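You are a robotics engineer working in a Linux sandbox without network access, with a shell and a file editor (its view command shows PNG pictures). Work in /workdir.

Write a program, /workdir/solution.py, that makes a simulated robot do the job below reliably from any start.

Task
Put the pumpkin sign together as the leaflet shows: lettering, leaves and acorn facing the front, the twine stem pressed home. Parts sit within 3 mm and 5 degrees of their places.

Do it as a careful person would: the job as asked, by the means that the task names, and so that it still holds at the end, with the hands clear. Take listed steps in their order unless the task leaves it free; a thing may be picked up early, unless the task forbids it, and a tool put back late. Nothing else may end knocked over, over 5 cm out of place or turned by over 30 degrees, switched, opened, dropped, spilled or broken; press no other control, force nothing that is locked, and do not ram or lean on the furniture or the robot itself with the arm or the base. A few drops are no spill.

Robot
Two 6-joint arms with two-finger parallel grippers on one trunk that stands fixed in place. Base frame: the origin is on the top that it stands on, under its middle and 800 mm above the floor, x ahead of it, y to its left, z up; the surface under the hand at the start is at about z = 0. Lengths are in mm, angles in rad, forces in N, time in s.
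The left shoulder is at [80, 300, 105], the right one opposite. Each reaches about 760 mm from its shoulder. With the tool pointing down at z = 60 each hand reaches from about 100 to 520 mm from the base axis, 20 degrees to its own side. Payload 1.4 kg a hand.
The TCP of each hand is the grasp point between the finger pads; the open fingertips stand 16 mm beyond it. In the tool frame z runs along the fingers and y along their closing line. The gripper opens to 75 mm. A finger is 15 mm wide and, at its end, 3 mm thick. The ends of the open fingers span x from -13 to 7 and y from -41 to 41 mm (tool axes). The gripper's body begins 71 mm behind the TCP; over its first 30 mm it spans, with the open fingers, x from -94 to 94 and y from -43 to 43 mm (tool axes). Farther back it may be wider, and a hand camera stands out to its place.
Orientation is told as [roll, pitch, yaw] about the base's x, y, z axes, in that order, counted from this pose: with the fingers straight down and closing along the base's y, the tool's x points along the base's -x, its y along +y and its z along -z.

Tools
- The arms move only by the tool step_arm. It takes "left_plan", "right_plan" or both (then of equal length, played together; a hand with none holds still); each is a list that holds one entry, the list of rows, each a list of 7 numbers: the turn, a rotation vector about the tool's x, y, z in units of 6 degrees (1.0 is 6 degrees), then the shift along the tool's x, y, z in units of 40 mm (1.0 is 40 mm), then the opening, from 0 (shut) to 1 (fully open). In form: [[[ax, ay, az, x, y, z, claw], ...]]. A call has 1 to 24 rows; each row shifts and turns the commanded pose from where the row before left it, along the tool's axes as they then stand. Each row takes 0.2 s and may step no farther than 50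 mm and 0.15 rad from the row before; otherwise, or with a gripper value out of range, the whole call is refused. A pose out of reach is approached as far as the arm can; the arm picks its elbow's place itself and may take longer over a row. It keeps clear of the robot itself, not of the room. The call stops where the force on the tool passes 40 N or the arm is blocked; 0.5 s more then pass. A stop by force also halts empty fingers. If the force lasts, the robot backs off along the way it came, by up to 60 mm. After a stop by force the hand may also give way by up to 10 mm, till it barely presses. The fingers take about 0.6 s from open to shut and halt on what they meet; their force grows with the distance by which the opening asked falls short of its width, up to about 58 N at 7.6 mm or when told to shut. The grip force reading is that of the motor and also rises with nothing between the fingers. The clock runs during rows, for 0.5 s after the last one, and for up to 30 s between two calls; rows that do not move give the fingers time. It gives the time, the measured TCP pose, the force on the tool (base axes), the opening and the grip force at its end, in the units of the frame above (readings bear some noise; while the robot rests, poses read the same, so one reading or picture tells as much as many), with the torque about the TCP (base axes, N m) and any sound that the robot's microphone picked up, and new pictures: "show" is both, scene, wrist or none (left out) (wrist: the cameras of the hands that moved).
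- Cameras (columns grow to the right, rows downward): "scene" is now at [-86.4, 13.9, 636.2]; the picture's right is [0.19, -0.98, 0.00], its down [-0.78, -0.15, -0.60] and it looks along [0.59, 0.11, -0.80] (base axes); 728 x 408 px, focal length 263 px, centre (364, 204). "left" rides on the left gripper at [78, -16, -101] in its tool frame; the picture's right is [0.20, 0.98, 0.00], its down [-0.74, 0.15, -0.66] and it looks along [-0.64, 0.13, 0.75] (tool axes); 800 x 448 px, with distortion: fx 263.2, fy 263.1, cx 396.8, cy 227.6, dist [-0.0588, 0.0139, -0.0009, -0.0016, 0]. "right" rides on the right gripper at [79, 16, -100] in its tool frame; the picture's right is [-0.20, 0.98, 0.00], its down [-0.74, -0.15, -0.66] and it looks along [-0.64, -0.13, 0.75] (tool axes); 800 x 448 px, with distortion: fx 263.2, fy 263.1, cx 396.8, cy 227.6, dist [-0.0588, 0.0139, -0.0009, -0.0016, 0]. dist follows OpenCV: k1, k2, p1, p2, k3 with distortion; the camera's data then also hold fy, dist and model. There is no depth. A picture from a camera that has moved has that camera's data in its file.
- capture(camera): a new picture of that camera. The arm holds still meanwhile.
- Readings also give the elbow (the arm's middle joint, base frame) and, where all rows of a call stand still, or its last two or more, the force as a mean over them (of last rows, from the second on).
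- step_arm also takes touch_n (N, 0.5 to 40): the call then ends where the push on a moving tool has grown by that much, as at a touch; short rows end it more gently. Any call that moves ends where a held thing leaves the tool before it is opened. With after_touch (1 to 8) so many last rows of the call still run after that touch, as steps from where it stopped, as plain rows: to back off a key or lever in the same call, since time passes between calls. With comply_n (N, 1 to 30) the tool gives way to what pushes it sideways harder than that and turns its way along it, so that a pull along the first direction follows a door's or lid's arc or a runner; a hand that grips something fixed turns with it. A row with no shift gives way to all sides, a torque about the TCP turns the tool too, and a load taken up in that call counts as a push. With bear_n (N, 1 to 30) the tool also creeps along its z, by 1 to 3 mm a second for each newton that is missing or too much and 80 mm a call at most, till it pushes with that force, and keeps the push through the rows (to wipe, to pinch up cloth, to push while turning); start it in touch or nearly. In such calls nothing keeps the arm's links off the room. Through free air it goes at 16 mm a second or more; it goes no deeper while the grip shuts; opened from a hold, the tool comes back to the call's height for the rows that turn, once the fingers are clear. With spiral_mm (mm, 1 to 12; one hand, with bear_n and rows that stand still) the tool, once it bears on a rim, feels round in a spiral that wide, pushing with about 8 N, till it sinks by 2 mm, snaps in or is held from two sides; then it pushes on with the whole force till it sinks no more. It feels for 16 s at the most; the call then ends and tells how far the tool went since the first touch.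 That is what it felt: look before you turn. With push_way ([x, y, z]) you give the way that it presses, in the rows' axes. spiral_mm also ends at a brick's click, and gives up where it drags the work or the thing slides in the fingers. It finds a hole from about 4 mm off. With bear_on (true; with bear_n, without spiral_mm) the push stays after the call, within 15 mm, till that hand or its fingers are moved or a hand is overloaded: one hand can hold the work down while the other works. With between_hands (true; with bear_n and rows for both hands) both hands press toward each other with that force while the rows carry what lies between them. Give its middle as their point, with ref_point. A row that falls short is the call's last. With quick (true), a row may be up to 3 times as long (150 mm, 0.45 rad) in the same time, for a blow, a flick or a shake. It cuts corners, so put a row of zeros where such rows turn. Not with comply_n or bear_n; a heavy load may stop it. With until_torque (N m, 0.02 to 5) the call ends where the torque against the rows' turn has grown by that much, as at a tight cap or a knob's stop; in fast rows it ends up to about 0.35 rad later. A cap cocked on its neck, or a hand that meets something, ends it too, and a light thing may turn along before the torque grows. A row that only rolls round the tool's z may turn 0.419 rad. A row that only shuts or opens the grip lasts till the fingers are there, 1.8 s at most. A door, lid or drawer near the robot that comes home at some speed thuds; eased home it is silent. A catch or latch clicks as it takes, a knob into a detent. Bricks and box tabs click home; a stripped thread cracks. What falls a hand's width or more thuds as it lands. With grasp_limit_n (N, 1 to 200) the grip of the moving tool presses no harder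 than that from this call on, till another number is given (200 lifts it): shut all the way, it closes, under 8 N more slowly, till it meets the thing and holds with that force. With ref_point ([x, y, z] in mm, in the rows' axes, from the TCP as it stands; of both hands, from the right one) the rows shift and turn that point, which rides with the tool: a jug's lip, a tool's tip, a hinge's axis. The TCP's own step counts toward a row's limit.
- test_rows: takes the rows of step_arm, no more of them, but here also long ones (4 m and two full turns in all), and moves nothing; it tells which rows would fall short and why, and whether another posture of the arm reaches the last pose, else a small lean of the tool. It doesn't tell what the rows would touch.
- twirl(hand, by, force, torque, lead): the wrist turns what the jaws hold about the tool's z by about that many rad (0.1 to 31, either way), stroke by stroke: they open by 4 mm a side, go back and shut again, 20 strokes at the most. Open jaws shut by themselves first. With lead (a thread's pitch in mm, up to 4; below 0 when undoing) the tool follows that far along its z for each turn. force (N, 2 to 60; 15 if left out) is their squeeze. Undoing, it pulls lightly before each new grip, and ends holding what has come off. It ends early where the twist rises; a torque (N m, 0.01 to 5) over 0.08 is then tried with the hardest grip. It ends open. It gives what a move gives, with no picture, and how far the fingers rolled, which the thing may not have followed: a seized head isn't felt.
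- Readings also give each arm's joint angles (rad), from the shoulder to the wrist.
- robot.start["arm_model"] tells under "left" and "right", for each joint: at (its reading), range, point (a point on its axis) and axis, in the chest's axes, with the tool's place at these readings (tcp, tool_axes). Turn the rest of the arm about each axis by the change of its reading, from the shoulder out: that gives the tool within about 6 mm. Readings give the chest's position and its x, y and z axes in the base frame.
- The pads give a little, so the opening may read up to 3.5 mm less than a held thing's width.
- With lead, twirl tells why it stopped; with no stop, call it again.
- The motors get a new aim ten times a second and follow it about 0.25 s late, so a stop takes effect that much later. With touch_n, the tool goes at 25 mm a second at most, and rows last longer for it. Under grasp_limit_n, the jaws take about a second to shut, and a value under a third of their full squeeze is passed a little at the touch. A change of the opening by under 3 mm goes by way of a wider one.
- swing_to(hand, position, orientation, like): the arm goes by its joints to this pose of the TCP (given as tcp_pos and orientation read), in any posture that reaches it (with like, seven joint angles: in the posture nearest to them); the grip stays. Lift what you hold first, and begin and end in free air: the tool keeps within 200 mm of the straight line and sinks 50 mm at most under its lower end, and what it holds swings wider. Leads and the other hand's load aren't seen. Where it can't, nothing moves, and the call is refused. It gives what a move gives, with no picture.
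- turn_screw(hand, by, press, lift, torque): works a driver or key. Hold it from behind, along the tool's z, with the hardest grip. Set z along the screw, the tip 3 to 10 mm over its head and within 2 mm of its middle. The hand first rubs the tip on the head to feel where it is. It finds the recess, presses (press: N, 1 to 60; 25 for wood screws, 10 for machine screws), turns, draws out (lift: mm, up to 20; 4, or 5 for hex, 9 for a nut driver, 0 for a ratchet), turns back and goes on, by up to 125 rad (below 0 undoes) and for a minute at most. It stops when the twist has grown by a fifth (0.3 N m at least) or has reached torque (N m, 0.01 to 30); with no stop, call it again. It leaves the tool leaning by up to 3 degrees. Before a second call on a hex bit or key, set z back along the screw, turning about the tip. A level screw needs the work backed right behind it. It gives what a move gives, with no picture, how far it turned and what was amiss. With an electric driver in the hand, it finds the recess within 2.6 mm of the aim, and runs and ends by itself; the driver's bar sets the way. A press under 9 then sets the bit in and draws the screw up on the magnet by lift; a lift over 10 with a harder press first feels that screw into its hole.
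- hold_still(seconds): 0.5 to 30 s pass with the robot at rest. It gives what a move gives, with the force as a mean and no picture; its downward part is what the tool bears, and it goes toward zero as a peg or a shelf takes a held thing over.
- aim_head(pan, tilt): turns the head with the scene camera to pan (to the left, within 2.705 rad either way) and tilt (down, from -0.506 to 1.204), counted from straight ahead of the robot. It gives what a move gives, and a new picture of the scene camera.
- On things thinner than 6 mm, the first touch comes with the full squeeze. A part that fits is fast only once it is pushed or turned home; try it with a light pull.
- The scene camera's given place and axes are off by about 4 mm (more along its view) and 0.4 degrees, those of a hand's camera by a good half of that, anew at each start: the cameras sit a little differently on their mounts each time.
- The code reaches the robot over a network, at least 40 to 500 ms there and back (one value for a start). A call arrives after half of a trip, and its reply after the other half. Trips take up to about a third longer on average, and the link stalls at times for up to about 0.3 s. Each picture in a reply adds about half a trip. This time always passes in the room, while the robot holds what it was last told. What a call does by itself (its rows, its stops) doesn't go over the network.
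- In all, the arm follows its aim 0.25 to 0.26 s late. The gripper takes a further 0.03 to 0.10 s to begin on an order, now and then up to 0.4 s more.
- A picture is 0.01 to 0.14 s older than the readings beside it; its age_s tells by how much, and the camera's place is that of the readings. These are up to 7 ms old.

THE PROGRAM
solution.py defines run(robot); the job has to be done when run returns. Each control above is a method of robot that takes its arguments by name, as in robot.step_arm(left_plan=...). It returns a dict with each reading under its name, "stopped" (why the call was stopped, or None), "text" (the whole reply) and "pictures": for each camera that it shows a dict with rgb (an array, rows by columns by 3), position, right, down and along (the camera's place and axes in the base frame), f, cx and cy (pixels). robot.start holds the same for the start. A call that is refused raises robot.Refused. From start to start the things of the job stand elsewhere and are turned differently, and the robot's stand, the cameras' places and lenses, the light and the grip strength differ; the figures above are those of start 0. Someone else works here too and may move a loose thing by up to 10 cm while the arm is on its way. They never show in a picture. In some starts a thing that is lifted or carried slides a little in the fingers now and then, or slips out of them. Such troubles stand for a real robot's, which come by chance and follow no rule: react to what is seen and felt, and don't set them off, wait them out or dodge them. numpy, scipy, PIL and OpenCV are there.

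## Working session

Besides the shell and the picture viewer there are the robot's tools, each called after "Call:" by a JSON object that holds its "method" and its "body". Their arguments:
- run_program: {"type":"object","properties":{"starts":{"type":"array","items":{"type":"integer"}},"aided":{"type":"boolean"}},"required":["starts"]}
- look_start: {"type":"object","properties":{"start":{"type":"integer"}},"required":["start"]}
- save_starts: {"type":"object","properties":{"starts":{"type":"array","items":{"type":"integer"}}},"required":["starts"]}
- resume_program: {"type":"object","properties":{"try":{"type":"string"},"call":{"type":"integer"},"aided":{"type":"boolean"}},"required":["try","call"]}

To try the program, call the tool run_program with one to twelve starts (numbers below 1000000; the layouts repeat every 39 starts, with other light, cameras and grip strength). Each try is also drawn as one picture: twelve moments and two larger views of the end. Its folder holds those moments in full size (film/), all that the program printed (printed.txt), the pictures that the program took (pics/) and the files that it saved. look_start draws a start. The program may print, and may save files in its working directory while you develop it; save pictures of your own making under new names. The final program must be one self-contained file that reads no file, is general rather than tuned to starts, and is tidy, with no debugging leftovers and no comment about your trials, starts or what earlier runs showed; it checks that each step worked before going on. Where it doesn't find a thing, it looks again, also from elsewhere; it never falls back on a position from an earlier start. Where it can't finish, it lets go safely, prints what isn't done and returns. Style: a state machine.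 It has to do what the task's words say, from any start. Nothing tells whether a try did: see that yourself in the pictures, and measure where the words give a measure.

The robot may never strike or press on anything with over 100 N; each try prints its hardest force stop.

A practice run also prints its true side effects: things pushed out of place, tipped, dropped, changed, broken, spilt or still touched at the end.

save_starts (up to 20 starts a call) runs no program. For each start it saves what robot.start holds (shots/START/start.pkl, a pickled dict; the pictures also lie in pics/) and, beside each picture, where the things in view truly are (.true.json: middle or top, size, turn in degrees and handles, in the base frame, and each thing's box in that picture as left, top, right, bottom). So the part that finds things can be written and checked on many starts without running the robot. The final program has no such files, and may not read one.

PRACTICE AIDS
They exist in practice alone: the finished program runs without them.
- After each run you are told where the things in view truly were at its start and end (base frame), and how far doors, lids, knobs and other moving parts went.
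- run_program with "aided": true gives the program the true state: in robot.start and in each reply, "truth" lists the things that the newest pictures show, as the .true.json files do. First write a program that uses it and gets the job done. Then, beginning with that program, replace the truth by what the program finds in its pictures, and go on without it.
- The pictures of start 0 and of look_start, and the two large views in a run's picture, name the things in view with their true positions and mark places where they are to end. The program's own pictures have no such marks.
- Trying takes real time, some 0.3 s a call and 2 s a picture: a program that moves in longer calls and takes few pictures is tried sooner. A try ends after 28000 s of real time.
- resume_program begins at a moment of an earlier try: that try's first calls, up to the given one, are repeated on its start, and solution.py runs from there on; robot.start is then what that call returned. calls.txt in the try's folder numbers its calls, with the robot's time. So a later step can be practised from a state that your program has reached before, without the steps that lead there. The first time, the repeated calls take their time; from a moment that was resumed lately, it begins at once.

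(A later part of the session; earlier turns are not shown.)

```bash
cd /workdir && cat src/85*.py
```

```text
# ---------------------------------------------------------------- handling

class Hands:
    """Picks parts up, passes them over and sets them down."""

    def __init__(self, room, eyes):
        self.room, self.eyes = room, eyes

    def reach(self, arm, T):
        self.room.travel(arm, arm.kinematics.inverse(T))

    def take(self, arm, part, grasp):
        """Closes in on the part, correcting by sight, and shuts the fingers on it."""
        planned = part.pose()
        arm.grip(grasp.opening)
        self.reach(arm, planned @ grasp.pose @ shift(z=-APPROACH))
        for back in 22, 8:
            view = self.eyes.look(arm)
            if part in view.missed and not isinstance(part.parent, Arm) and part in self.eyes.look(arm).missed:
                raise Trouble(f"the {part.name} is not where it was")
            if np.linalg.norm(carry(planned, part.shape.middle) - part.middle()) > 15:
                raise Trouble(f"the {part.name} has moved")
            arm.settle(part.pose() @ grasp.pose @ shift(z=-back), within=1.5, slack=2, tries=3)
        arm.settle(part.pose() @ grasp.pose, within=1.2, tries=4)
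        miss = step_between(part.pose() @ grasp.pose, arm.pose())
        if np.linalg.norm(miss[:3]) > 6:
            raise Trouble(f"the {arm.name} hand does not get to the {part.name}")
        arm.grip(0)
        log("take", arm.name, part.name, "width", arm.width, grasp.width, "miss", miss)
        if not arm.holds(grasp):
            arm.grip(grasp.opening)
            raise Trouble(f"the {arm.name} hand has not caught the {part.name}")

    @staticmethod
    def hold(arm, part, grasp):
        """Notes that the part now rides in this hand."""
        part.restart(inv(grasp.pose), sigmas_about(grasp.pose, (1.5, 1, 1.5), 0.05), arm)
        part.play = sigmas_about(grasp.pose, (2.5, 1, 2.5), (0.08, 0.15, 0.08))
        arm.load, arm.grasp = part, grasp

    @staticmethod
    def let_go(arm):
        """Takes the strain out of the arm and opens the fingers."""
        arm.exert(np.zeros(3), 0)
        arm.slide(arm.pose())
        arm.load = None
        arm.grip(arm.grasp.opening)

    @staticmethod
    def back_off(arm):
        start = arm.pose()
        for back in 12, APPROACH:
            arm.slide(start @ shift(z=-back))

    def lift(self, arm):
        part, start = arm.load, arm.pose()
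        arm.exert(carry(part.local, part.shape.middle), WEIGHTS[part.name])
        for height in np.arange(4, RISE[part.name], 8):
            arm.slide(shift(z=height) @ start)
        arm.settle(shift(z=RISE[part.name] + 2) @ start, within=2.5, slack=9, tries=3)
        log("lifted", (arm.pose() - start)[:3, 3], arm.force, arm.width)

    def grab(self, arm, part, grasp):
        part.flops.append((arm, part.pose() @ grasp.pose))
        self.eyes.stow(self.room.other(arm))
        self.take(arm, part, grasp)
        self.hold(arm, part, grasp)
        part.flops.pop()

    def hand_over(self, giver, grasp, T):
        part, taker = giver.load, self.room.other(giver)
        self.eyes.stow(taker)
        self.reach(giver, T @ inv(part.local))
        giver.settle(T @ inv(part.local), within=3, tries=2)
        self.eyes.look(giver)
        faces = [unit(way * T[:3, 1] + 0.5 * Z - 0.3 * (T @ grasp.pose)[:3, 2]) for way in (1, -1)]
        for sides in sorted(faces, key=lambda face: -face[2]), [-(T @ grasp.pose)[:3, 2]], [Z]:
            distance = 260 if part.name == "board" else 150
            if self.eyes.station(taker, part.middle(), distance, sides, (part,)) and part in self.eyes.look(taker).seen:
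                break
        self.take(taker, part, grasp)
        self.let_go(giver)
        self.hold(taker, part, grasp)
        taker.exert(carry(part.local, part.shape.middle), WEIGHTS[part.name])
        self.back_off(giver)
        self.eyes.look(giver)
        self.eyes.look(taker)

    def set_down(self, arm, T):
        """Puts what the hand holds on the table, at T."""
        part, habit = arm.load, HABITS[arm.load.name]
        self.reach(arm, shift(z=RISE[part.name]) @ T @ inv(part.local))
        self.eyes.look(arm)
        arm.settle(shift(z=7) @ T @ inv(part.local), part.local[:3, 3], 2, tries=3)
        arm.slide(shift(z=-1) @ T @ inv(part.local), pace=0.1)
        arm.exert(arm.effort[0], -0.5)
        arm.slide(shift(z=-3) @ T @ inv(part.local), pace=0.1)
        log("set down", step_between(T, part.pose()), arm.force)
        self.let_go(arm)
        T = nearest_stance(T, part.pose(), habit.anchor)
        part.restart(T, habit.looseness(T, 4, 0.06))
        part.play = habit.looseness(T, 6, 0.12)
        self.back_off(arm)
        self.eyes.look(arm)

    def twist(self, arm, T):
        """Turns a held trimming in the hole that it stands in, until it stands as T does."""
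        part, start = arm.load, arm.load.pose()
        turn = wrap(yaw_of(T) - yaw_of(start))
        for angle in np.linspace(0, turn, int(abs(turn) / 0.2) + 2)[1:]:
            arm.slide(shift(z=1) @ start @ turned(2, angle) @ inv(part.local))
        self.let_go(arm)
        habit = HABITS[part.name]
        T = nearest_stance(T, part.pose(), (0, 0, 0))
        part.restart(T, habit.looseness(T, 2, 0.1))
        part.play = habit.looseness(T, 6, 0.12)
        self.back_off(arm)
        self.eyes.look(arm)

    def disengage(self, arm):
        """Brings a hand clear of what it was at, and lets go of the idea of a load that has slipped out."""
        part, arm.bound_for = arm.load, ()
        if part and not arm.holds(arm.grasp):
            part.fix_to(None, part.play)
            part.known, arm.load = False, None
        arm.exert(arm.effort[0], WEIGHTS[part.name] if arm.load else 0)
        if not arm.load and arm.width > arm.opening + 1.5:
            arm.grip(min(arm.width + 16, FULL_OPENING))
        here, gap = arm.pose(), self.room.gap(arm, arm.joints())
        ways = [here @ shift(z=-APPROACH), shift(z=30) @ here, shift(z=15) @ here]
        for T in ways[bool(arm.load):] if gap < ROOMY or part else ():
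            q = arm.kinematics.inverse(T)
            if arm.kinematics.slack(q) > 0.02 and self.room.gap(arm, q) > min(gap - 2, ROOMY):
                arm.slide(blend(here, T, 3)[0])
                arm.slide(T)
                break


class Fitting:
    """Puts a held part's peg or tab into its host, where it rests at seat. The other hand watches."""

    def __init__(self, hands, arm, host, seat):
        self.hands, self.eyes, self.arm, self.host, self.seat = hands, hands.eyes, arm, host, seat
        self.part, self.watcher = arm.load, hands.room.other(arm)
        self.is_board = self.part.name == "board"
        self.depth, self.tip = (TAB, np.zeros(3)) if self.is_board else (PEG, -PEG * Z)
        self.drift, arm.heard = np.zeros(2), ""

    def tool(self, height, aside=(0, 0)):
        """The tool's pose that has the part so high above its seat."""
        return self.host.pose() @ shift(*aside, height) @ self.seat @ inv(self.part.local)

    def offset(self):
        """Where the tip is, counted from where it is to end."""
        return carry(self.part.seen_from(self.host)[0], self.tip) - carry(self.seat, self.tip)

    def watch(self):
        """Looks through both hands' cameras. Gives the things that either has seen."""
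        seen = {*self.eyes.look(self.watcher).seen, *self.eyes.look(self.arm).seen}
        log("   at", self.offset(), np.degrees(step_between(self.seat, self.part.seen_from(self.host)[0])[3:]), self.arm.force)
        return seen

    def post_watcher(self):
        """Finds the watcher a place from which it sees both the part and the host."""
        arm, side = self.arm, self.watcher.side
        arm.bound_for = arm.kinematics.inverse(np.array([self.tool(0), self.tool(0) @ shift(z=-APPROACH)]))
        mouth = carry(self.host.pose() @ self.seat, self.tip + (self.depth + 12) * Z)
        sides = [(1, 0, 0.7), (1, 0.7 * side, 0.8), (-1, 0, 0.5), (-0.6, side, 0.7)]
        for first in range(len(sides)):
            if not self.eyes.station(self.watcher, mouth, 200 if self.is_board else 135, sides[first:], (self.host, self.part)):
                break
            log("watcher", self.eyes.hands[self.watcher].pose()[:3, 3] - mouth)
            if {self.part, self.host} <= set(self.eyes.look(self.watcher).seen):
                break
        arm.bound_for = ()

    def approach(self):
        self.eyes.stow(self.watcher)
        self.eyes.look()
        above = self.tool(self.depth + 22)
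        self.hands.reach(self.arm, above)
        self.arm.settle(above, within=3, slack=5, tries=2)
        self.post_watcher()
        if self.is_board:
            self.eyes.look()
        if self.part not in self.watch():
            raise Trouble(f"the {self.part.name} is not to be seen in the hand")
        if np.linalg.norm(self.offset()[:2]) > 25:
            raise Trouble(f"the {self.host.name} has moved")
        self.arm.settle(self.tool(self.depth + 11), carry(self.part.local, self.tip), 1.5, 3, 3)
        self.watch()

    def enter(self, aside):
        """Lines up just over the mouth and comes down lightly; on the rim it circles. Tells whether it is in."""
        arm = self.arm
        for _ in range(3):
            arm.settle(self.tool(self.depth + 2.5, aside), carry(self.part.local, self.tip), 0.6, 2.5)
            self.watch()
            if np.linalg.norm(self.offset()[:2] - aside) < 0.8:
                break
        bias = self.drift
        for step, sunk in enumerate([-0.5, 2, 4.5] + [7] * 11):
            circling = max(min(step - 3, 1.5), 0) * np.array([math.cos(2.2 * step), math.sin(2.2 * step)])
            arm.slide(self.tool(self.depth - sunk, aside + bias + circling))
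            error = aside - self.offset()[:2]
            log("  down", sunk, self.offset(), bias, arm.force)
            if step == 1:
                self.drift = np.clip(0.5 * self.drift + 0.5 * (bias + error), -2, 2)
            if self.offset()[2] < self.depth - 4.5:
                break
            bias = np.clip(bias + 0.4 * error, -4, 4)
        self.touched()
        return self.inside()

    def inside(self):
        return self.offset()[2] < self.depth - 3.5 and np.linalg.norm(self.offset()[:2]) < 5

    def touched(self):
        """Looks afresh, since contact may have shifted the part in the fingers."""
        self.arm.shake(1, 0.002)
        self.part.loosen(self.part.play / 9)
        self.watch()

    def insert(self):
        self.approach()
        for aside in np.array([(0, 0), (0, 0), (0, 0), (0, 0.8), (0, -0.8), (1, 0), (-1, 0), (0, 1.6), (0, -1.6)]):
            if self.enter(aside):
                break
        else:
            raise Trouble(f"the {self.part.name} does not go in")
        for height in np.arange(min(self.offset()[2], self.depth - 5) - 3, 2, -3):
            self.arm.slide(self.tool(height))
            log("  in", height, self.offset(), self.arm.force)

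    def press(self):
        """Squares the part up and pushes it ever harder until it is home; the stem snaps in there."""
        arm, part = self.arm, self.part
        self.touched()
        arm.slide(self.tool(2))
        for force in (3, 6, 10, 15) if part.name == "stem" else (3, 6, 9):
            arm.exert(carry(part.local, self.tip), -force)
            arm.slide(self.tool(0))
            log("  push", force, self.offset(), arm.force)
            self.touched()
            if self.offset()[2] < 1 and (part.name != "stem" or (arm.heard and force > 3)):
                break

    def release(self):
        """Lets go of the part in its hole and looks at how it sits."""
        arm, part = self.arm, self.part
        self.hands.let_go(arm)
        pivot = frame(p=self.tip + self.depth / 2 * Z)
        part.play = sigmas_about(pivot, (1, 1, 3), (0.04, 0.04, 0.02 if self.is_board else 0.2))
        part.restart(self.seat, part.play / 4, self.host)
        self.hands.back_off(arm)
        self.watch()
```

```bash
cd /workdir && cat src/60*.py src/70*.py
```

```text
# ---------------------------------------------------------------- the arms

FULL_OPENING = 75.0


class Trouble(Exception):
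    """A step did not work; the state machine takes stock and tries again."""


class Lost(Trouble):
    """A part is not where it was thought to be."""

    def __init__(self, part):
        super().__init__(f"the {part.name} is not where it should be")
        self.part = part


class Arm(Body):
    """One arm. Poses and joint angles are true ones, except the readings and the aim."""

    OFFSET, STANCE = 0.02, 0.002
    STIFFNESS = np.array([80, 80, 80, 10, 10, 10]) * 1000.0

    def __init__(self, robot, belief, name):
        start = robot.start
        self.robot, self.name, self.side = robot, name, 1 if name == "left" else -1
        self.kinematics = Kinematics(start["arm_model"][name], np.array(start["chest position"]))
        self.offsets, self.stance, self.lead, self.droop = np.zeros((4, 6))
        self.friction = np.array([5, 8, 9, 7, 8, 6]) / 1000
        super().__init__(belief, None, None, np.eye(6) * self.OFFSET ** 2)
        self.stance_slot = belief.reserve(np.eye(6) * self.STANCE ** 2, self.correct_stance)
        self.angles, self.load, self.grasp, self.bound_for = None, None, None, ()
        self.effort, self.heard, self.stirred = (np.zeros(3), 0.0), "", True
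        self.read(start)
        self.aim, self.opening = self.reading, min(self.width, FULL_OPENING)

    def correct(self, step):
        self.offsets = self.offsets + step

    def correct_stance(self, step):
        self.stance = self.stance + step

    def joints(self):
        return self.angles + self.offsets + self.stance

    def pose(self):
        return self.kinematics.forward(self.joints())

    def sway(self):
        rows = self.belief.rows(self.slot) + self.belief.rows(self.stance_slot)
        return self.kinematics.jacobian(self.joints()) @ rows

    def read(self, reply):
        """Takes in a reply; the part of the joints' errors that depends on the posture fades."""
        R = Rotation.from_euler("xyz", reply[self.name + "_orientation"]).as_matrix()
        self.reading = frame(R @ FINGERS_DOWN, reply[self.name + "_tcp_pos"])
        self.width = reply[self.name + "_width"]
        self.force = np.array(reply[self.name + "_wrist_force"])
        self.heard += str(reply.get("heard") or "")
        angles = self.kinematics.inverse(self.reading)
        if self.angles is not None:
            kept = math.exp(-np.abs(angles - self.angles).max() / 0.3)
            self.shake(kept, self.STANCE * math.sqrt(1 - kept ** 2))
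        self.angles = angles

    def shake(self, kept, sigma):
        self.stance = self.stance * kept
        self.belief.redefine(self.stance_slot, kept * self.belief.rows(self.stance_slot), np.eye(6) * sigma ** 2)

    def aim_for(self, q):
        """The command for posture(s) q; the soft joints are led so as to exert the effort."""
        T, places, axes = self.kinematics.chain(q)
        point, lift = self.effort
        torques = np.cross(axes, carry(T, point)[..., None, :] - places)[..., 2] * lift
        q = q - self.offsets - self.stance + self.lead + torques / self.STIFFNESS
        return self.kinematics.forward(self.kinematics.within_range(q))

    def exert(self, point, lift):
        """From now on a point of the tool pulls upwards with that force, or pushes if it is negative."""
        self.shake(1, 0.0004 * abs(lift - self.effort[1]))
        self.effort = point, lift

    def drive(self, aims, pace=1.0, **options):
        """Takes the commanded pose through the aims. Raises Trouble unless the calls run to their end."""
        rows, self.stirred = [], True
        for aim in aims:
            step = step_between(self.aim, aim)
            count = int(max(np.linalg.norm(step[:3]) / 45, np.linalg.norm(step[3:]) / 0.14) / pace) + 1
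            for pose in blend(self.aim, aim, count):
                step = step_between(self.aim, pose)
                rows.append(np.r_[step[3:] / math.radians(6), step[:3] / 40, self.opening / FULL_OPENING].tolist())
                self.aim = pose
        for first in range(0, len(rows), 24):
            try:
                reply = self.robot.step_arm(**{self.name + "_plan": [rows[first:first + 24]]}, **options)
                stop = reply["stopped"] or ("out of reach" if "out of reach" in reply["text"] else None)
            except self.robot.Refused as refusal:
                reply, stop = self.robot.hold_still(seconds=0.5), refusal
            self.read(reply)
            if stop:
                self.aim = self.reading
                raise Trouble(f"the {self.name} arm was stopped: {stop}")
            self.check_load()

    def holds(self, grasp):
        return max(grasp.width - 6, 0.8) < self.width < grasp.width + 6

    def check_load(self):
        if self.load and not self.holds(self.grasp):
            raise Trouble(f"the {self.load.name} has slipped from the {self.name} hand")

    def follow(self, path):
        """Goes through free air along a row of postures."""
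        aims = []
        for a, b in zip(path, path[1:]):
            self.lead = self.droop + self.friction * np.clip((b - a) / 0.05, -0.7, 0.7)
            aims += list(self.aim_for(np.linspace(a, b, int(np.abs(b - a).max() / 0.07) + 2)[1:]))
        self.drive(aims, 0.7 if self.load else 1.0)

    def slide(self, T, urge=0.0, pace=0.3):
        """Goes straight to the pose T, each joint led by as much as its friction holds it back."""
        goal = self.kinematics.inverse(T)
        self.lead = self.droop + self.friction * np.clip((goal - self.joints()) / 0.003, -1, 1) + urge
        self.drive([self.aim_for(goal)], pace)

    def settle(self, T, point=(0, 0, 0), within=1.0, slack=0.0, tries=6):
        """Repeats a slide through free air until a point of the tool is where T has it.

        It may end too high by slack. The slides tell how far each joint droops and sticks.
        """
        goal, urge = self.kinematics.inverse(T), np.zeros(6)
        for _ in range(tries):
            before = self.joints()
            self.slide(T, urge)
            error, moved = goal - self.joints(), self.joints() - before
            way = np.sign(moved) * (np.abs(moved) > 0.004) * (moved * (goal - before) > 0)
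            news = np.clip(self.lead + error - self.droop - way * self.friction, -0.01, 0.01) * np.abs(way)
            self.droop = self.droop + 0.25 * news
            self.friction = np.clip(self.friction + 0.15 * way * news, 0.002, 0.02)
            urge = np.where(error * (goal - before) > 0, np.clip(urge + 0.6 * error, -0.03, 0.03), 0)
            miss = carry(self.pose(), point) - carry(T, point)
            miss[2] -= np.clip(miss[2], 0, slack)
            if np.linalg.norm(miss) < within and np.linalg.norm(step_between(self.pose(), T)[3:]) < 0.015 * within + 0.008:
                break
        log("      settle", _ + 1, within, carry(self.pose(), point) - carry(T, point))

    def way_up(self):
        """Postures that lift the hand straight out of whatever is around it."""
        T, path = self.pose(), [self.joints()]
        out = unit((T[:3, 3] - self.kinematics.base) * (1, 1, 0))
        leans = rot(np.outer(np.arange(0, 1.2, 0.05), np.cross(out, Z)))
        for share in np.linspace(0.2, 1, 5):
            q = self.kinematics.inverse(frame(leans @ T[:3, :3], T[:3, 3] + 190 * share * Z - 30 * share ** 2 * out))
            path += list(q[self.kinematics.slack(q) > 0.1][:1])
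        return path

    def grip(self, opening):
        """Opens or shuts the fingers and waits for them."""
        if opening != self.opening:
            self.opening = opening
            self.drive([self.aim] * (2 if opening else 4))

    def balls(self, q, opening):
        """Balls that cover the arm in posture(s) q: centres, radii and how many are of the upper arm."""
        T, places, axes = self.kinematics.chain(q)
        base, shoulder, elbow, wrist, knuckle = (places[..., k, :] for k in range(5))
        crook = elbow + 55 * unit(np.cross(wrist - elbow, axes[..., 2, :]))
        links = [(base - 60 * Z, 52), (shoulder, 56)]
        links += [(shoulder + (elbow - shoulder) * share, 44) for share in (0.25, 0.5, 0.75)]
        links += [(elbow, 58)] + [(crook + (wrist - crook) * share, 42) for share in (0.05, 0.3, 0.55, 0.8, 1)]
        links += [((wrist + knuckle) / 2, 42), (knuckle, 44)]
        hand = self.hand_balls(opening)
        centres = np.concatenate([np.stack([place for place, _ in links], -2), carry(T, hand[:, :3])], -2)
        return centres, np.r_[[radius for _, radius in links], hand[:, 3]]

    def hand_balls(self, opening, with_wrist=False):
        finger = FINGER_BALLS + (0, opening / 2, 0, 0)
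        wrist = np.r_[-self.kinematics.hand, 50].reshape(1, 4)[:with_wrist]
        return np.r_[wrist, [(87, -18 * self.side, -108, 24)], HAND_BALLS, finger, finger * (1, -1, 1, 1)]


# ---------------------------------------------------------------- keeping clear

ROOMY = 22.0
NEVER = -math.inf


def best_first(merits, least=NEVER):
    return [k for k in np.argsort(-merits) if merits[k] > least]


def ranked(merits, least=NEVER):
    """The (row, column) of the merits above least, the best first."""
    return [divmod(k, merits.shape[1]) for k in best_first(merits.ravel(), least)]


def box_gaps(points, frames, halves):
    """Signed distance of each point from the nearest box."""
    back = inv(frames).astype(np.float32)
    flat = points.reshape(-1, 3).astype(np.float32)
    beyond = np.abs(back[:, :3, :3] @ flat.T + back[:, :3, 3:]) - halves[:, :, None].astype(np.float32)
    gaps = np.sqrt(np.square(np.maximum(beyond, 0)).sum(1)) + np.minimum(beyond.max(1), 0)
    return gaps.min(0).reshape(points.shape[:-1])


def ball_gaps(points, centres, radii):
    """Distance of each point from the nearest ball."""
    squares = (np.square(points).sum(-1)[..., None] + np.square(centres).sum(-1)[..., None, :]
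               - 2 * points @ np.swapaxes(centres, -1, -2))
    return (np.sqrt(np.maximum(squares, 0)) - radii).min(-1)


class Room:
    """The obstacles around the arms, and ways between them."""

    def __init__(self, arms, things, random):
        self.arms, self.things, self.random = arms, things, random

    def other(self, arm):
        return self.arms[self.arms[0] is arm]

    def bounds(self):
        """Frames and half sizes of the boxes that hem the work place in."""
        leaflet, rest = self.things["leaflet"], self.things["rest"]
        back = leaflet.pose()[0, 3] + 225 if leaflet.known else 640
        left = carry(rest.pose(), REST.points)[:, 1].max() + 25 if rest.known else 2000
        low, high = np.array([
            [(-160, -45, 0), (35, 45, 800)],                        # the head's post
            [(back, -2000, 0), (2000, 2000, 2000)],                 # glassware, wall and shelves
            [(170, left, 0), (back, 3000, 115)],                    # the crates beyond the rest
            [(200, left + 70, 0), (back, 3000, 155)],
            [(back - 290, left + 90, 0), (back, 3000, 300)],
        ], float).transpose(1, 0, 2)
        return frame(p=(low + high) / 2), (high - low) / 2

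    def boxes(self, ignore=(), placed=None):
        """The same for all obstacles; placed gives things other poses than they have."""
        poses = {thing: thing.pose() for thing in self.things.values() if thing.known} | (placed or {})
        frames, halves = ([each] for each in self.bounds())
        for thing, T in poses.items():
            if thing not in ignore:
                frames.append(T @ thing.shape.boxes)
                halves.append(thing.shape.halves)
        return np.concatenate(frames), np.concatenate(halves)

    def levels(self, thing):
        """The heights of the surfaces that a thing may lie on."""
        return (0.0, TRAY_TOP, FOOT_TOP) if thing.name in TRIMMINGS else (0.0,)

    def bears(self, thing, T, level):
        """Whether there is a surface at that height under the thing at T."""
        place = carry(T, HABITS[thing.name].anchor)
        for slab in (self.things[name] for name in ("tray", "rest", "foot") if thing.name in TRIMMINGS):
            beyond = np.max(np.abs(carry(inv(slab.pose()), place)[:2]) - slab.shape.points.max(0)[:2])
            if slab.known and beyond < (15 if level else -25):
                return abs(slab.shape.points[:, 2].max() - level) < 3
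        return level == 0 and T[2, 3] >= 0

    def gaps(self, arm, q, opening=None, placed=None, alone=False):
        """The distance of each of the arm's balls from anything, in posture(s) q.

        What it holds counts as part of it. With alone, neither that nor the other arm counts.
        """
        centres, radii = arm.balls(q, arm.width if opening is None else opening)
        other = self.other(arm)
        if arm.load and not alone:
            dots = carry(arm.kinematics.forward(q) @ arm.load.local, arm.load.shape.dots)
            centres, radii = np.concatenate([centres, dots], -2), np.r_[radii, np.ones(dots.shape[-2])]
        ignore = {arm.load, other.load if alone else None} - set(placed or ())
        gaps = np.minimum(box_gaps(centres, *self.boxes(ignore, placed)), centres[..., 2])
        if not alone:
            for posture in other.joints(), *other.bound_for:
                gaps = np.minimum(gaps, ball_gaps(centres, *other.balls(posture, other.width)))
        own = ball_gaps(centres[..., 11:, :], centres[..., :5, :], radii[:5] + 12)
        gaps[..., 11:] = np.minimum(gaps[..., 11:], own)
        return (gaps - radii)[..., 2:]

    def parkings(self, part, stances, site):
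        """Poses in which a part lies on the open table, clear of the things and of the site."""
        right, left = self.things["tray"].middle()[1] - 150, self.things["rest"].middle()[1] + 60
        places = self.random.uniform((120, right, 0, -math.pi), (440, left, 0, math.pi), (3000, 4))
        stances = np.array([nearest_stance(T, np.eye(4), part.shape.middle) for T in stances])
        poses = upright(*places.T) @ self.random.choice(stances, len(places))
        dots = carry(poses, part.shape.dots)
        gaps = np.minimum(box_gaps(dots, *self.boxes((part,))), box_gaps(dots, site @ FOOT.boxes, FOOT.halves) - 15)
        bases = np.array([arm.kinematics.base * (1, 1, 0) for arm in self.arms])
        gaps = np.minimum(gaps, ball_gaps(dots, bases, 75)).min(1)
        return poses[np.argsort(-np.minimum(gaps, 40), kind="stable")[:np.sum(gaps > 20)]]

    def gap(self, arm, q):
        return self.gaps(arm, q).min(-1)

    def route(self, arm, goal, berth=ROOMY):
        """A row of postures from the present one to goal that keeps that berth where it can, or None."""
        start = arm.joints()
        ends = np.array([start, goal])
        leeway = self.gap(arm, ends) - 1.5

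        def free(a, b):
            q = np.linspace(a, b, int(np.abs(b - a).max() / 0.04) + 3)[1:-1]
            need = np.minimum((leeway + 45 * np.abs(q[:, None] - ends).max(-1)).min(1), berth)
            return bool(np.all(self.gap(arm, q) > need))

        if free(start, goal):
            return [start, goal]
        share = self.random.uniform(0, 1, (400, 1)).round(1)
        vias = start + share * (goal - start) + (0, -0.25, -0.1, 0, 0, 0)
        vias += self.random.normal(size=(400, 6)) * self.random.uniform(0.05, 0.55, (400, 1))
        backs, ups = grid((0, 30, 70), (0, 25, 60, 110))
        poses = arm.kinematics.forward(ends)[:, None]
        away = arm.kinematics.inverse(upright(0, 0, ups, 0 * ups) @ poses @ upright(0, 0, -backs, 0 * backs))
        vias = np.r_[vias, away.reshape(-1, 6)]
        vias = vias[arm.kinematics.slack(vias) > 0.06]
        vias = vias[self.gap(arm, vias) > berth]
        vias = vias[np.argsort(np.linalg.norm(vias - start, axis=1) + np.linalg.norm(vias - goal, axis=1))]
        outward, inward = [], []
        for via in vias[:150]:
            legs = free(start, via), free(via, goal)
            if all(legs):
                return [start, via, goal]
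            outward += [via] * legs[0]
            inward += [via] * legs[1]
        return next(([start, a, b, goal] for a in outward[:20] for b in inward[:20] if free(a, b)), None)

    def travel(self, arm, goal):
        for berth in (ROOMY, ROOMY, 14, 9) if arm.kinematics.slack(goal) > -0.02 else ():
            path = self.route(arm, goal, berth)
            if path:
                return arm.follow(path)
        raise Trouble(f"the {arm.name} arm finds no free way")

    def vantages(self, camera, target, distance, side, about=(), floor=0, count=5000):
        """Postures that show target from about that distance and that side, the best first.

        The things in about may stand in the line of sight; the hand stays above floor.
        """
        arm, random = camera.parent, self.random
        ways = unit(unit(side) + random.normal(size=(count, 3)) * random.uniform(0.05, 0.7, (count, 1)))
        spans = distance * random.uniform(0.85, 1.6, count)
        aside = random.uniform(-0.8, 0.8, count)
        rays = unit(np.c_[aside, 0.35 * np.abs(aside) - random.uniform(0.42, 0.55, count), np.ones(count)])
        across = unit(np.cross(ways, random.normal(size=(count, 3))))
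        level = unit(np.cross(rays, Y))
        R = (np.stack([-ways, across, np.cross(-ways, across)], -1)
             @ np.stack([rays, level, np.cross(rays, level)], -2))
        eyes = target + ways * spans[:, None]
        q = arm.kinematics.inverse(frame(R, eyes) @ inv(camera.local))
        cost = angle_between(ways, side) + 1.5 * np.log(spans / distance) + 0.1 * np.abs(q - arm.joints()).sum(1)
        order = np.argsort(cost)
        order = order[arm.kinematics.slack(q[order]) > 0.12][:600]
        other = self.other(arm)
        sight = target + (eyes[order] - target)[:, None] * np.linspace(0.15, 1, 16)[:, None]
        clear = np.minimum(box_gaps(sight, *self.boxes(about)),
                           ball_gaps(sight, *other.balls(other.joints(), other.width))).min(1) > 8
        centres, radii = arm.balls(q[order], arm.width)
        clear &= (centres[..., 2] - radii)[:, 6:].min(1) > floor + ROOMY
        gaps = self.gap(arm, q[order])
        merits = np.minimum(gaps - ROOMY - 6, 0) / 15 - cost[order]
        return q[order[best_first(np.where(clear & (gaps > 14), merits, NEVER))]]
```

```bash
cd /workdir && cat src/75*.py src/80*.py
```

```text
# ---------------------------------------------------------------- ways to hold things

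APPROACH = 45.0
HANDOVER = 0.7


class Grasp(NamedTuple):
    """The tool's pose on a part, what speaks against it, the part's width there and the opening."""
    pose: np.ndarray
    cost: float
    width: float
    opening: float


def grasps(points, closing, along, beyond, costs, width, opening):
    """Grasps with the fingertips that far beyond the points, each with the hand both ways round."""
    points, closing, along = np.broadcast_arrays(points, closing, along)
    return [Grasp(T @ shift(-1, 0, beyond - 16), cost, width, opening) for way in (closing, -closing)
            for T, cost in zip(frame(np.stack([np.cross(way, along), way, along], -1), points), costs)]


def downward(tilt):
    """Directions in the plane of the sign: straight down, leant towards +x by tilt."""
    return np.c_[np.sin(tilt), 0 * tilt, -np.cos(tilt)]


def foot_grasps():
    """One finger in the slot, the other outside."""
    wall, tilt = grid((-24.3, 24.3), np.linspace(-0.6, 0.6, 7))
    return grasps(np.c_[0 * wall, wall, 0 * wall + 22], Y, downward(tilt), 7, np.abs(tilt), 29.5, 42)


def board_grasps():
    x, z, tilt = grid(np.arange(-60, 61, 15), (95, 110, 122, 134), np.linspace(-1.5, 1.5, 21))
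    return grasps(np.c_[x, 0 * x, z], Y, downward(tilt), 14, (x / 100) ** 2, 18, 44)


def round_grasps(height, tilts, beyond, width, opening, cost=0.0):
    """Grasps across a round part, from all sides."""
    turn, tilt = grid(np.arange(24) * math.pi / 12, tilts)
    R = spin(2, turn)
    along = (R @ downward(tilt)[..., None])[..., 0]
    costs = cost + 0.4 * np.abs(tilt - np.median(tilts))
    return grasps(height * Z, R[..., 1], along, beyond, costs, width, opening)


def leaf_grasps(side):
    """The leaves pinched flat."""
    bearing, lean = grid((0.15, 0.4, 0.65, 0.9), np.linspace(-1.2, 1.2, 13))
    costs = 0.4 * lean ** 2 + 0.5 * np.abs(bearing - 0.4)
    return grasps(14 * Z - 39 * downward(-side * bearing), Y, downward(-side * (bearing + lean)), 5, costs, 5, 26)


# The grasps by which a part can be put in its place, and others that only serve to pick it up.
HOLDS = {"foot": foot_grasps(), "board": board_grasps(), "stem": round_grasps(27, np.linspace(0.2, 2, 10), 6.5, 20, 36),
         "acorn spray": leaf_grasps(-1), "leaf spray": leaf_grasps(1)}
BY_COLLAR = [grasp for height in (6.5, 2.5, -0.5) for grasp in
             round_grasps(height, np.linspace(0.8, 2.4, 9), 5, 15, 27, 0.4 - 0.06 * height)]
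BY_PEG = round_grasps(-10, np.linspace(0.8, 2.8, 9), 3, 6, 18, 0.8)
BY_ENDS = [grasp for height in (8, 20, 38) for grasp in round_grasps(height, np.linspace(0.6, 2.7, 8), 5, 21, 33, 0.3)]
SNATCHES = {"foot": [], "board": [], "stem": BY_ENDS + BY_PEG,
            "acorn spray": BY_COLLAR + BY_PEG, "leaf spray": BY_COLLAR + BY_PEG}
RISE = {"foot": 15.0, "board": 27.0, "stem": 27.0, "acorn spray": 27.0, "leaf spray": 27.0}


class Planner:
    """Chooses hands and grasps for taking a part to one of its equally good goal poses.

    The scene gives the poses that other things will have by then.
    """

    def __init__(self, room, part, goals, scene=()):
        self.room, self.part, self.goals, self.scene = room, part, goals, dict(scene)
        self.holds, self.options = HOLDS[part.name], HOLDS[part.name] + SNATCHES[part.name]
        self.placeable = {arm: self.placing(arm, self.holds).max(0) for arm in room.arms}
        self.passable = {}

    def merits(self, arm, T, options):
        """How good each grasp is on the part at T, from the approach to the lift; 3 at best."""
        tools, merits = T @ np.array([grasp.pose for grasp in options]), np.full(len(options), NEVER)
        q = arm.kinematics.inverse(np.array([tools, tools @ shift(z=-APPROACH / 2), tools @ shift(z=-APPROACH),
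                                             shift(z=RISE[self.part.name]) @ tools]))
        slack = np.min(arm.kinematics.slack(q) + np.c_[[0, 0.03, 0.06, 0.02]], 0)
        far = np.maximum(np.linalg.norm((tools[:, :3, 3] - arm.kinematics.base)[:, :2], axis=1) - 470, 0) / 200
        openings = np.array([grasp.opening for grasp in options])
        for opening in set(openings[slack > 0.06]):
            able = (slack > 0.06) & (openings == opening)
            gaps = self.room.gaps(arm, q[:3, able], opening, self.scene | {self.part: T}, alone=True).min(0)
            fingers, body = gaps[:, -2 * len(FINGER_BALLS):].min(1), gaps[:, :-2 * len(FINGER_BALLS)].min(1)
            merit = np.minimum(fingers / 3.5, 1) + np.minimum(body / 15, 1) + np.minimum(slack[able] / 0.25, 1)
            merits[able] = np.where((fingers > 0) & (body > 0), merit - far[able], NEVER)
        return merits

    def placing(self, arm, options):
        """The merit of each grasp at each goal."""
        return np.array([self.merits(arm, T, options) for T in self.goals])

    def picking(self, T):
        """The merit of each option on the part at T, one row for each arm; less for those like one that flopped."""
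        merits = np.array([self.merits(arm, T, self.options) for arm in self.room.arms])
        tools = T @ np.array([grasp.pose for grasp in self.options])
        for arm, tool in self.part.flops:
            alike = np.linalg.norm((tools - tool)[:, :3] / (0.6, 0.6, 0.6, 40), axis=(1, 2)) < 1
            merits[self.room.arms.index(arm)] -= 0.5 * alike
        return merits - [grasp.cost for grasp in self.options]

    def best_pick(self, T, least=0.0):
        """The best (merit, arm, grasp) that leads from T to a goal, at once or by a handover, or None."""
        arms, merits, best = self.room.arms, self.picking(T), None
        direct = merits[:, :len(self.holds)] + [self.placeable[arm] for arm in arms] - 3
        if direct.max() > least:
            hand, k = ranked(direct)[0]
            best, least = (direct.max(), arms[hand], self.holds[k]), direct.max()
        for hand, k in ranked(merits)[:300]:
            if merits[hand, k] - HANDOVER < least + 0.15 * bool(best) or self.part.name == "foot":
                break
            if (hand, k) not in self.passable:
                self.passable[hand, k] = next(self.meetings(arms[hand], self.options[k]), [NEVER])[0]
            merit = merits[hand, k] + self.passable[hand, k] - 3 - HANDOVER
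            if merit > least:
                best, least = (merit, arms[hand], self.options[k]), merit
        return best

    def detour(self, merits, places, beat):
        """The best (arm, grasp, place) for moving the part first, or None.

        merits rate the options by which it can be had; the pick from the place must have more merit than beat.
        """
        arms, best, least = self.room.arms, None, NEVER
        handy = np.zeros(len(places), bool)
        for hand, k in ranked(merits, 0.6)[:8]:
            kinematics = arms[hand].kinematics
            handy |= kinematics.slack(kinematics.inverse(places @ self.options[k].pose)) > 0.12
        for tried, place in enumerate(places[handy][:70]):
            both = np.minimum(merits, self.picking(place))
            onward = self.best_pick(place, beat) if both.max() > 0.6 else None
            if onward and both.max() + onward[0] > least:
                hand, k = ranked(both)[0]
                best, least = (arms[hand], self.options[k], place), both.max() + onward[0]
            if least > merits.max() + 2.5 - 0.03 * tried:
                break
        return best

    def meetings(self, giver, held, least=0.9):
        """Handovers from the grasp held, as (merit, the taker's grasp, the part's pose), the best first."""
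        taker = self.room.other(giver)
        merits = self.placeable[taker] - [grasp.cost for grasp in self.holds]
        able = np.nonzero(merits > least)[0]
        if not len(able):
            return
        tools = np.array([self.holds[k].pose for k in able])
        theirs, mine = giver.hand_balls(held.opening, True), taker.hand_balls(self.holds[0].opening, True)
        centres = carry(np.array([tools, tools @ shift(z=-APPROACH / 2)]), mine[:, :3])
        apart = (ball_gaps(centres, carry(held.pose, theirs[:, :3]), theirs[:, 3]) - mine[:, 3]).min((0, 2))
        merits = merits[able] + np.minimum(apart / 12, 1) - 1
        for k in best_first(np.where((apart > 3) & (merits > least), merits, NEVER))[:4]:
            for T in self.venues(giver, held, self.holds[able[k]])[:3]:
                yield merits[k], self.holds[able[k]], T

    def venues(self, giver, held, grasp, count=3000):
        """Poses of the part in free air that suit both hands' grasps, the best first."""
        taker, random = self.room.other(giver), self.room.random
        places = random.uniform((200, -130, 130), (400, 130, 420), (count, 3))
        poses = frame(Rotation.random(count, random).as_matrix(), places) @ frame(p=-held.pose[:3, 3])
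        for rounds_left in (1, 0):
            ways = [arm.kinematics.inverse(np.array([poses @ tool, poses @ tool @ shift(z=-APPROACH)]))
                    for arm, tool in ((giver, held.pose), (taker, grasp.pose))]
            slack = np.minimum(giver.kinematics.slack(ways[0]), taker.kinematics.slack(ways[1])).min(0)
            best = np.argsort(-slack)[:150]
            if rounds_left:
                poses = np.repeat(poses[best], 8, 0) @ nudge(random.normal(size=(1200, 6)) * ([15] * 3 + [0.2] * 3))
        poses, slack, ways = poses[best], slack[best], [q[:, best] for q in ways]
        if slack[0] < 0.15:
            return []
        whole = carry(poses, self.part.shape.dots)
        (mine, radii), (theirs, sizes) = giver.balls(ways[0][0], 40), taker.balls(ways[1][0], 40)
        gaps = [self.room.gaps(arm, q, 40, alone=True).min((0, 2)) for arm, q in zip((giver, taker), ways)]
        gaps += [np.minimum(box_gaps(whole, *self.room.boxes((self.part,))), whole[..., 2]).min(1),
                 (ball_gaps(mine[:, :13], theirs, sizes) - radii[:13]).min(1)]
        gap = np.min(gaps, 0)
        merits = np.minimum(slack, 0.5) + np.minimum(gap / 150, 0.3)
        return poses[best_first(np.where((slack > 0.15) & (gap > ROOMY), merits, NEVER))]


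# ---------------------------------------------------------------- looking about

STOWED = np.array([0.6, -0.55, 1.45, 1.3, 0, 0])
TILT = 0.97
FROM_ABOVE = (-0.5, 0, 1), (0.3, 0, 1)


class Eyes:
    """Takes the cameras to where they see things, and keeps the belief up to date."""

    def __init__(self, robot, belief, room):
        self.robot, self.belief, self.room, self.things = robot, belief, room, room.things
        self.hands = {arm: Camera(belief, arm.name, robot.start["pictures"][arm.name], arm) for arm in room.arms}
        self.head, self.last_hand, self.qualities = None, None, Counter()

    def aim_head(self):
        self.head = Camera(self.belief, "scene", self.robot.aim_head(pan=0.0, tilt=TILT)["pictures"]["scene"])

    def look(self, arm=None):
        """A picture from a hand or, without one, from the head, checked against all known things."""
        if any(each.stirred for each in self.room.arms):
            reply, self.qualities = self.robot.hold_still(seconds=0.5), Counter()
            for each in self.room.arms:
                each.read(reply)
                each.stirred = False
                each.check_load()
        camera, self.last_hand = self.hands[arm] if arm else self.head, arm or self.last_hand
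        view = View(camera, self.robot.capture(camera=camera.name)["pictures"][camera.name], self.room)
        for thing in self.things.values():
            near = np.linalg.norm(thing.middle() - camera.pose()[:3, 3]) < 280
            rival = self.qualities[thing] - 0.05
            if not thing.known or (thing.name in TRIMMINGS and not near) or not view.follow(thing, thing.play, rival):
                continue
            if isinstance(thing.parent, Arm):
                view.follow(thing, 6 * thing.play, rival, 0.25)
            elif thing.parent is None and thing.name not in TRIMMINGS:
                view.discover(thing, self.near(view, thing, carry(thing.pose(), HABITS[thing.name].anchor), 130)[:2])
        self.qualities |= {thing: sighting.quality() for thing, sighting in view.seen.items()}
        return view

    @staticmethod
    def near(view, thing, place, within):
        """The spots of the thing's colour on rays that pass near a place."""
        spots, eye = view.spots(thing, 20), view.camera.pose()[:3, 3]
        return spots[np.linalg.norm(np.cross(unit(spots - eye), place - eye), axis=1) < within]

    def stow(self, arm):
        posture = STOWED * (arm.side, 1, 1, 1, 1, 1)
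        if not arm.load and np.abs(arm.joints() - posture).max() > 0.1:
            self.room.travel(arm, posture)

    def station(self, arm, target, distance, sides, about=()):
        """Takes a hand's camera to where it sees target from one of the sides. Tells whether it could."""
        floor = 0 if all(thing.known for thing in self.things.values()) else 55
        for side in sides:
            postures = self.room.vantages(self.hands[arm], target, distance, np.array(side), about, floor)
            for posture, berth in zip(postures, (ROOMY, ROOMY, ROOMY, 15, 15)):
                path = self.room.route(arm, posture, berth)
                if path:
                    arm.follow(path)
                    arm.grip(0)
                    return True
        return False

    def visit(self, target, distance, sides, about=(), arms=None):
        """A view of target from the nearer hand that is free, or None."""
        for arm in sorted(arms or self.room.arms, key=lambda arm: arm.side * (40 - target[1])):
            if not arm.load:
                self.stow(self.room.other(arm))
                if self.station(arm, target, distance, sides, about):
                    return self.look(arm)
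        return None

    def confirm(self, thing, arms=None):
        """Whether a close look from one side or another shows the thing where it is thought to be."""
        for sides in FROM_ABOVE, ((-0.4, 0.7, 1), (0.4, 0.7, 1)), ((-0.4, -0.7, 1), (0.4, -0.7, 1)):
            view = self.visit(thing.middle(), 175 if thing.name in TRIMMINGS else 260, sides, (thing, thing.parent), arms)
            if view and thing in view.seen:
                return True
        return False

    def overviews(self, hints):
        """Views of the work place: from the head, then from the hands, of the hints and ever farther afield."""
        for arm in self.room.arms:
            self.stow(arm)
        yield self.look()
        tray = self.things["tray"]
        middle = tray.middle() if tray.known else np.array([300, -150, 0])
        stops = [(hint * (1, 1, 0), (-0.2, 0, 1)) for hint in hints]
        stops += [(middle + offset, side) for offset, side in (
            ((70, 0, 0), (-0.2, 0, 1)), ((120, -140, 0), (-0.3, 0.3, 1)), ((40, 170, 0), (-0.2, 0, 1)),
            ((-110, 0, 0), (0, 0.4, 1)), ((220, -90, 0), (-0.4, -0.4, 1)), ((60, 420, 0), (-0.4, -0.2, 1)),
            ((0, -190, 0), (-0.4, -0.3, 1)))]
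        for place, side in stops:
            view = self.visit(place, 320, [side], (tray,))
            if view:
                yield view

    def find(self, things, hints=()):
        """Looks all over the work place for those of the things that are not known."""
        tried = {thing: [] for thing in things}
        for view in self.overviews(hints):
            leads = []
            for thing in (thing for thing in things if not thing.known):
                if thing.name in TRIMMINGS:
                    leads += self.leads(view, thing)[:2]
                else:
                    view.discover(thing, view.spots(thing, 3))
            for _, place, thing in sorted(leads, key=lambda lead: -lead[0]):
                if not thing.known and all(np.linalg.norm((place - other)[:2]) > 25 for other in tried[thing]):
                    tried[thing].append(place)
                    self.inspect(thing, place)
            if all(thing.known for thing in things):
                return
        raise Trouble("not to be seen: " + ", ".join(thing.name for thing in things if not thing.known))

    @staticmethod
    def leads(view, thing):
        """Where a distant view suggests that a trimming lies: (likeness, place, thing), the best first."""
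        leads = []
        for spot in view.spots(thing, 5):
            for sighting, _, _ in view.guesses(thing, [spot], 4)[:1]:
                if sighting.rating > 0.02 * sighting.length and sighting.share > 0.4:
                    place = carry(view.camera.pose() @ sighting.pose, HABITS[thing.name].anchor)
                    leads.append((sighting.rating / sighting.length, place, thing))
        return sorted(leads, key=lambda lead: -lead[0])

    def inspect(self, thing, place):
        """Takes close-ups of a place until two in a row agree on how a trimming lies there."""
        tray, misses, thing.known = self.things["tray"], 0, False
        log("inspect", thing.name, place)
        for side in (-0.6, 0, 1), (-0.4, -0.7, 1), (-0.4, 0.7, 1), (0.1, 0, 1), (-1.2, 0, 1):
            before = thing.middle() if thing.known else None
            view = self.visit(place, 175, [side], (thing, tray))
            if view is None:
                continue
            if before is None:
                view.discover(thing, self.near(view, thing, place, 80)[:2])
            if thing not in view.seen:
                misses += 1
                if misses > 2 * thing.known + 1:
                    break
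            elif before is not None and np.linalg.norm(before - thing.middle()) < 12:
                if self.room.bears(thing, thing.pose(), TRAY_TOP) and thing.middle()[2] > TRAY_TOP:
                    thing.fix_to(tray, sigmas(0.1, 0.001))
                return True
            else:
                place = thing.middle()
        thing.known = False
        return False
```

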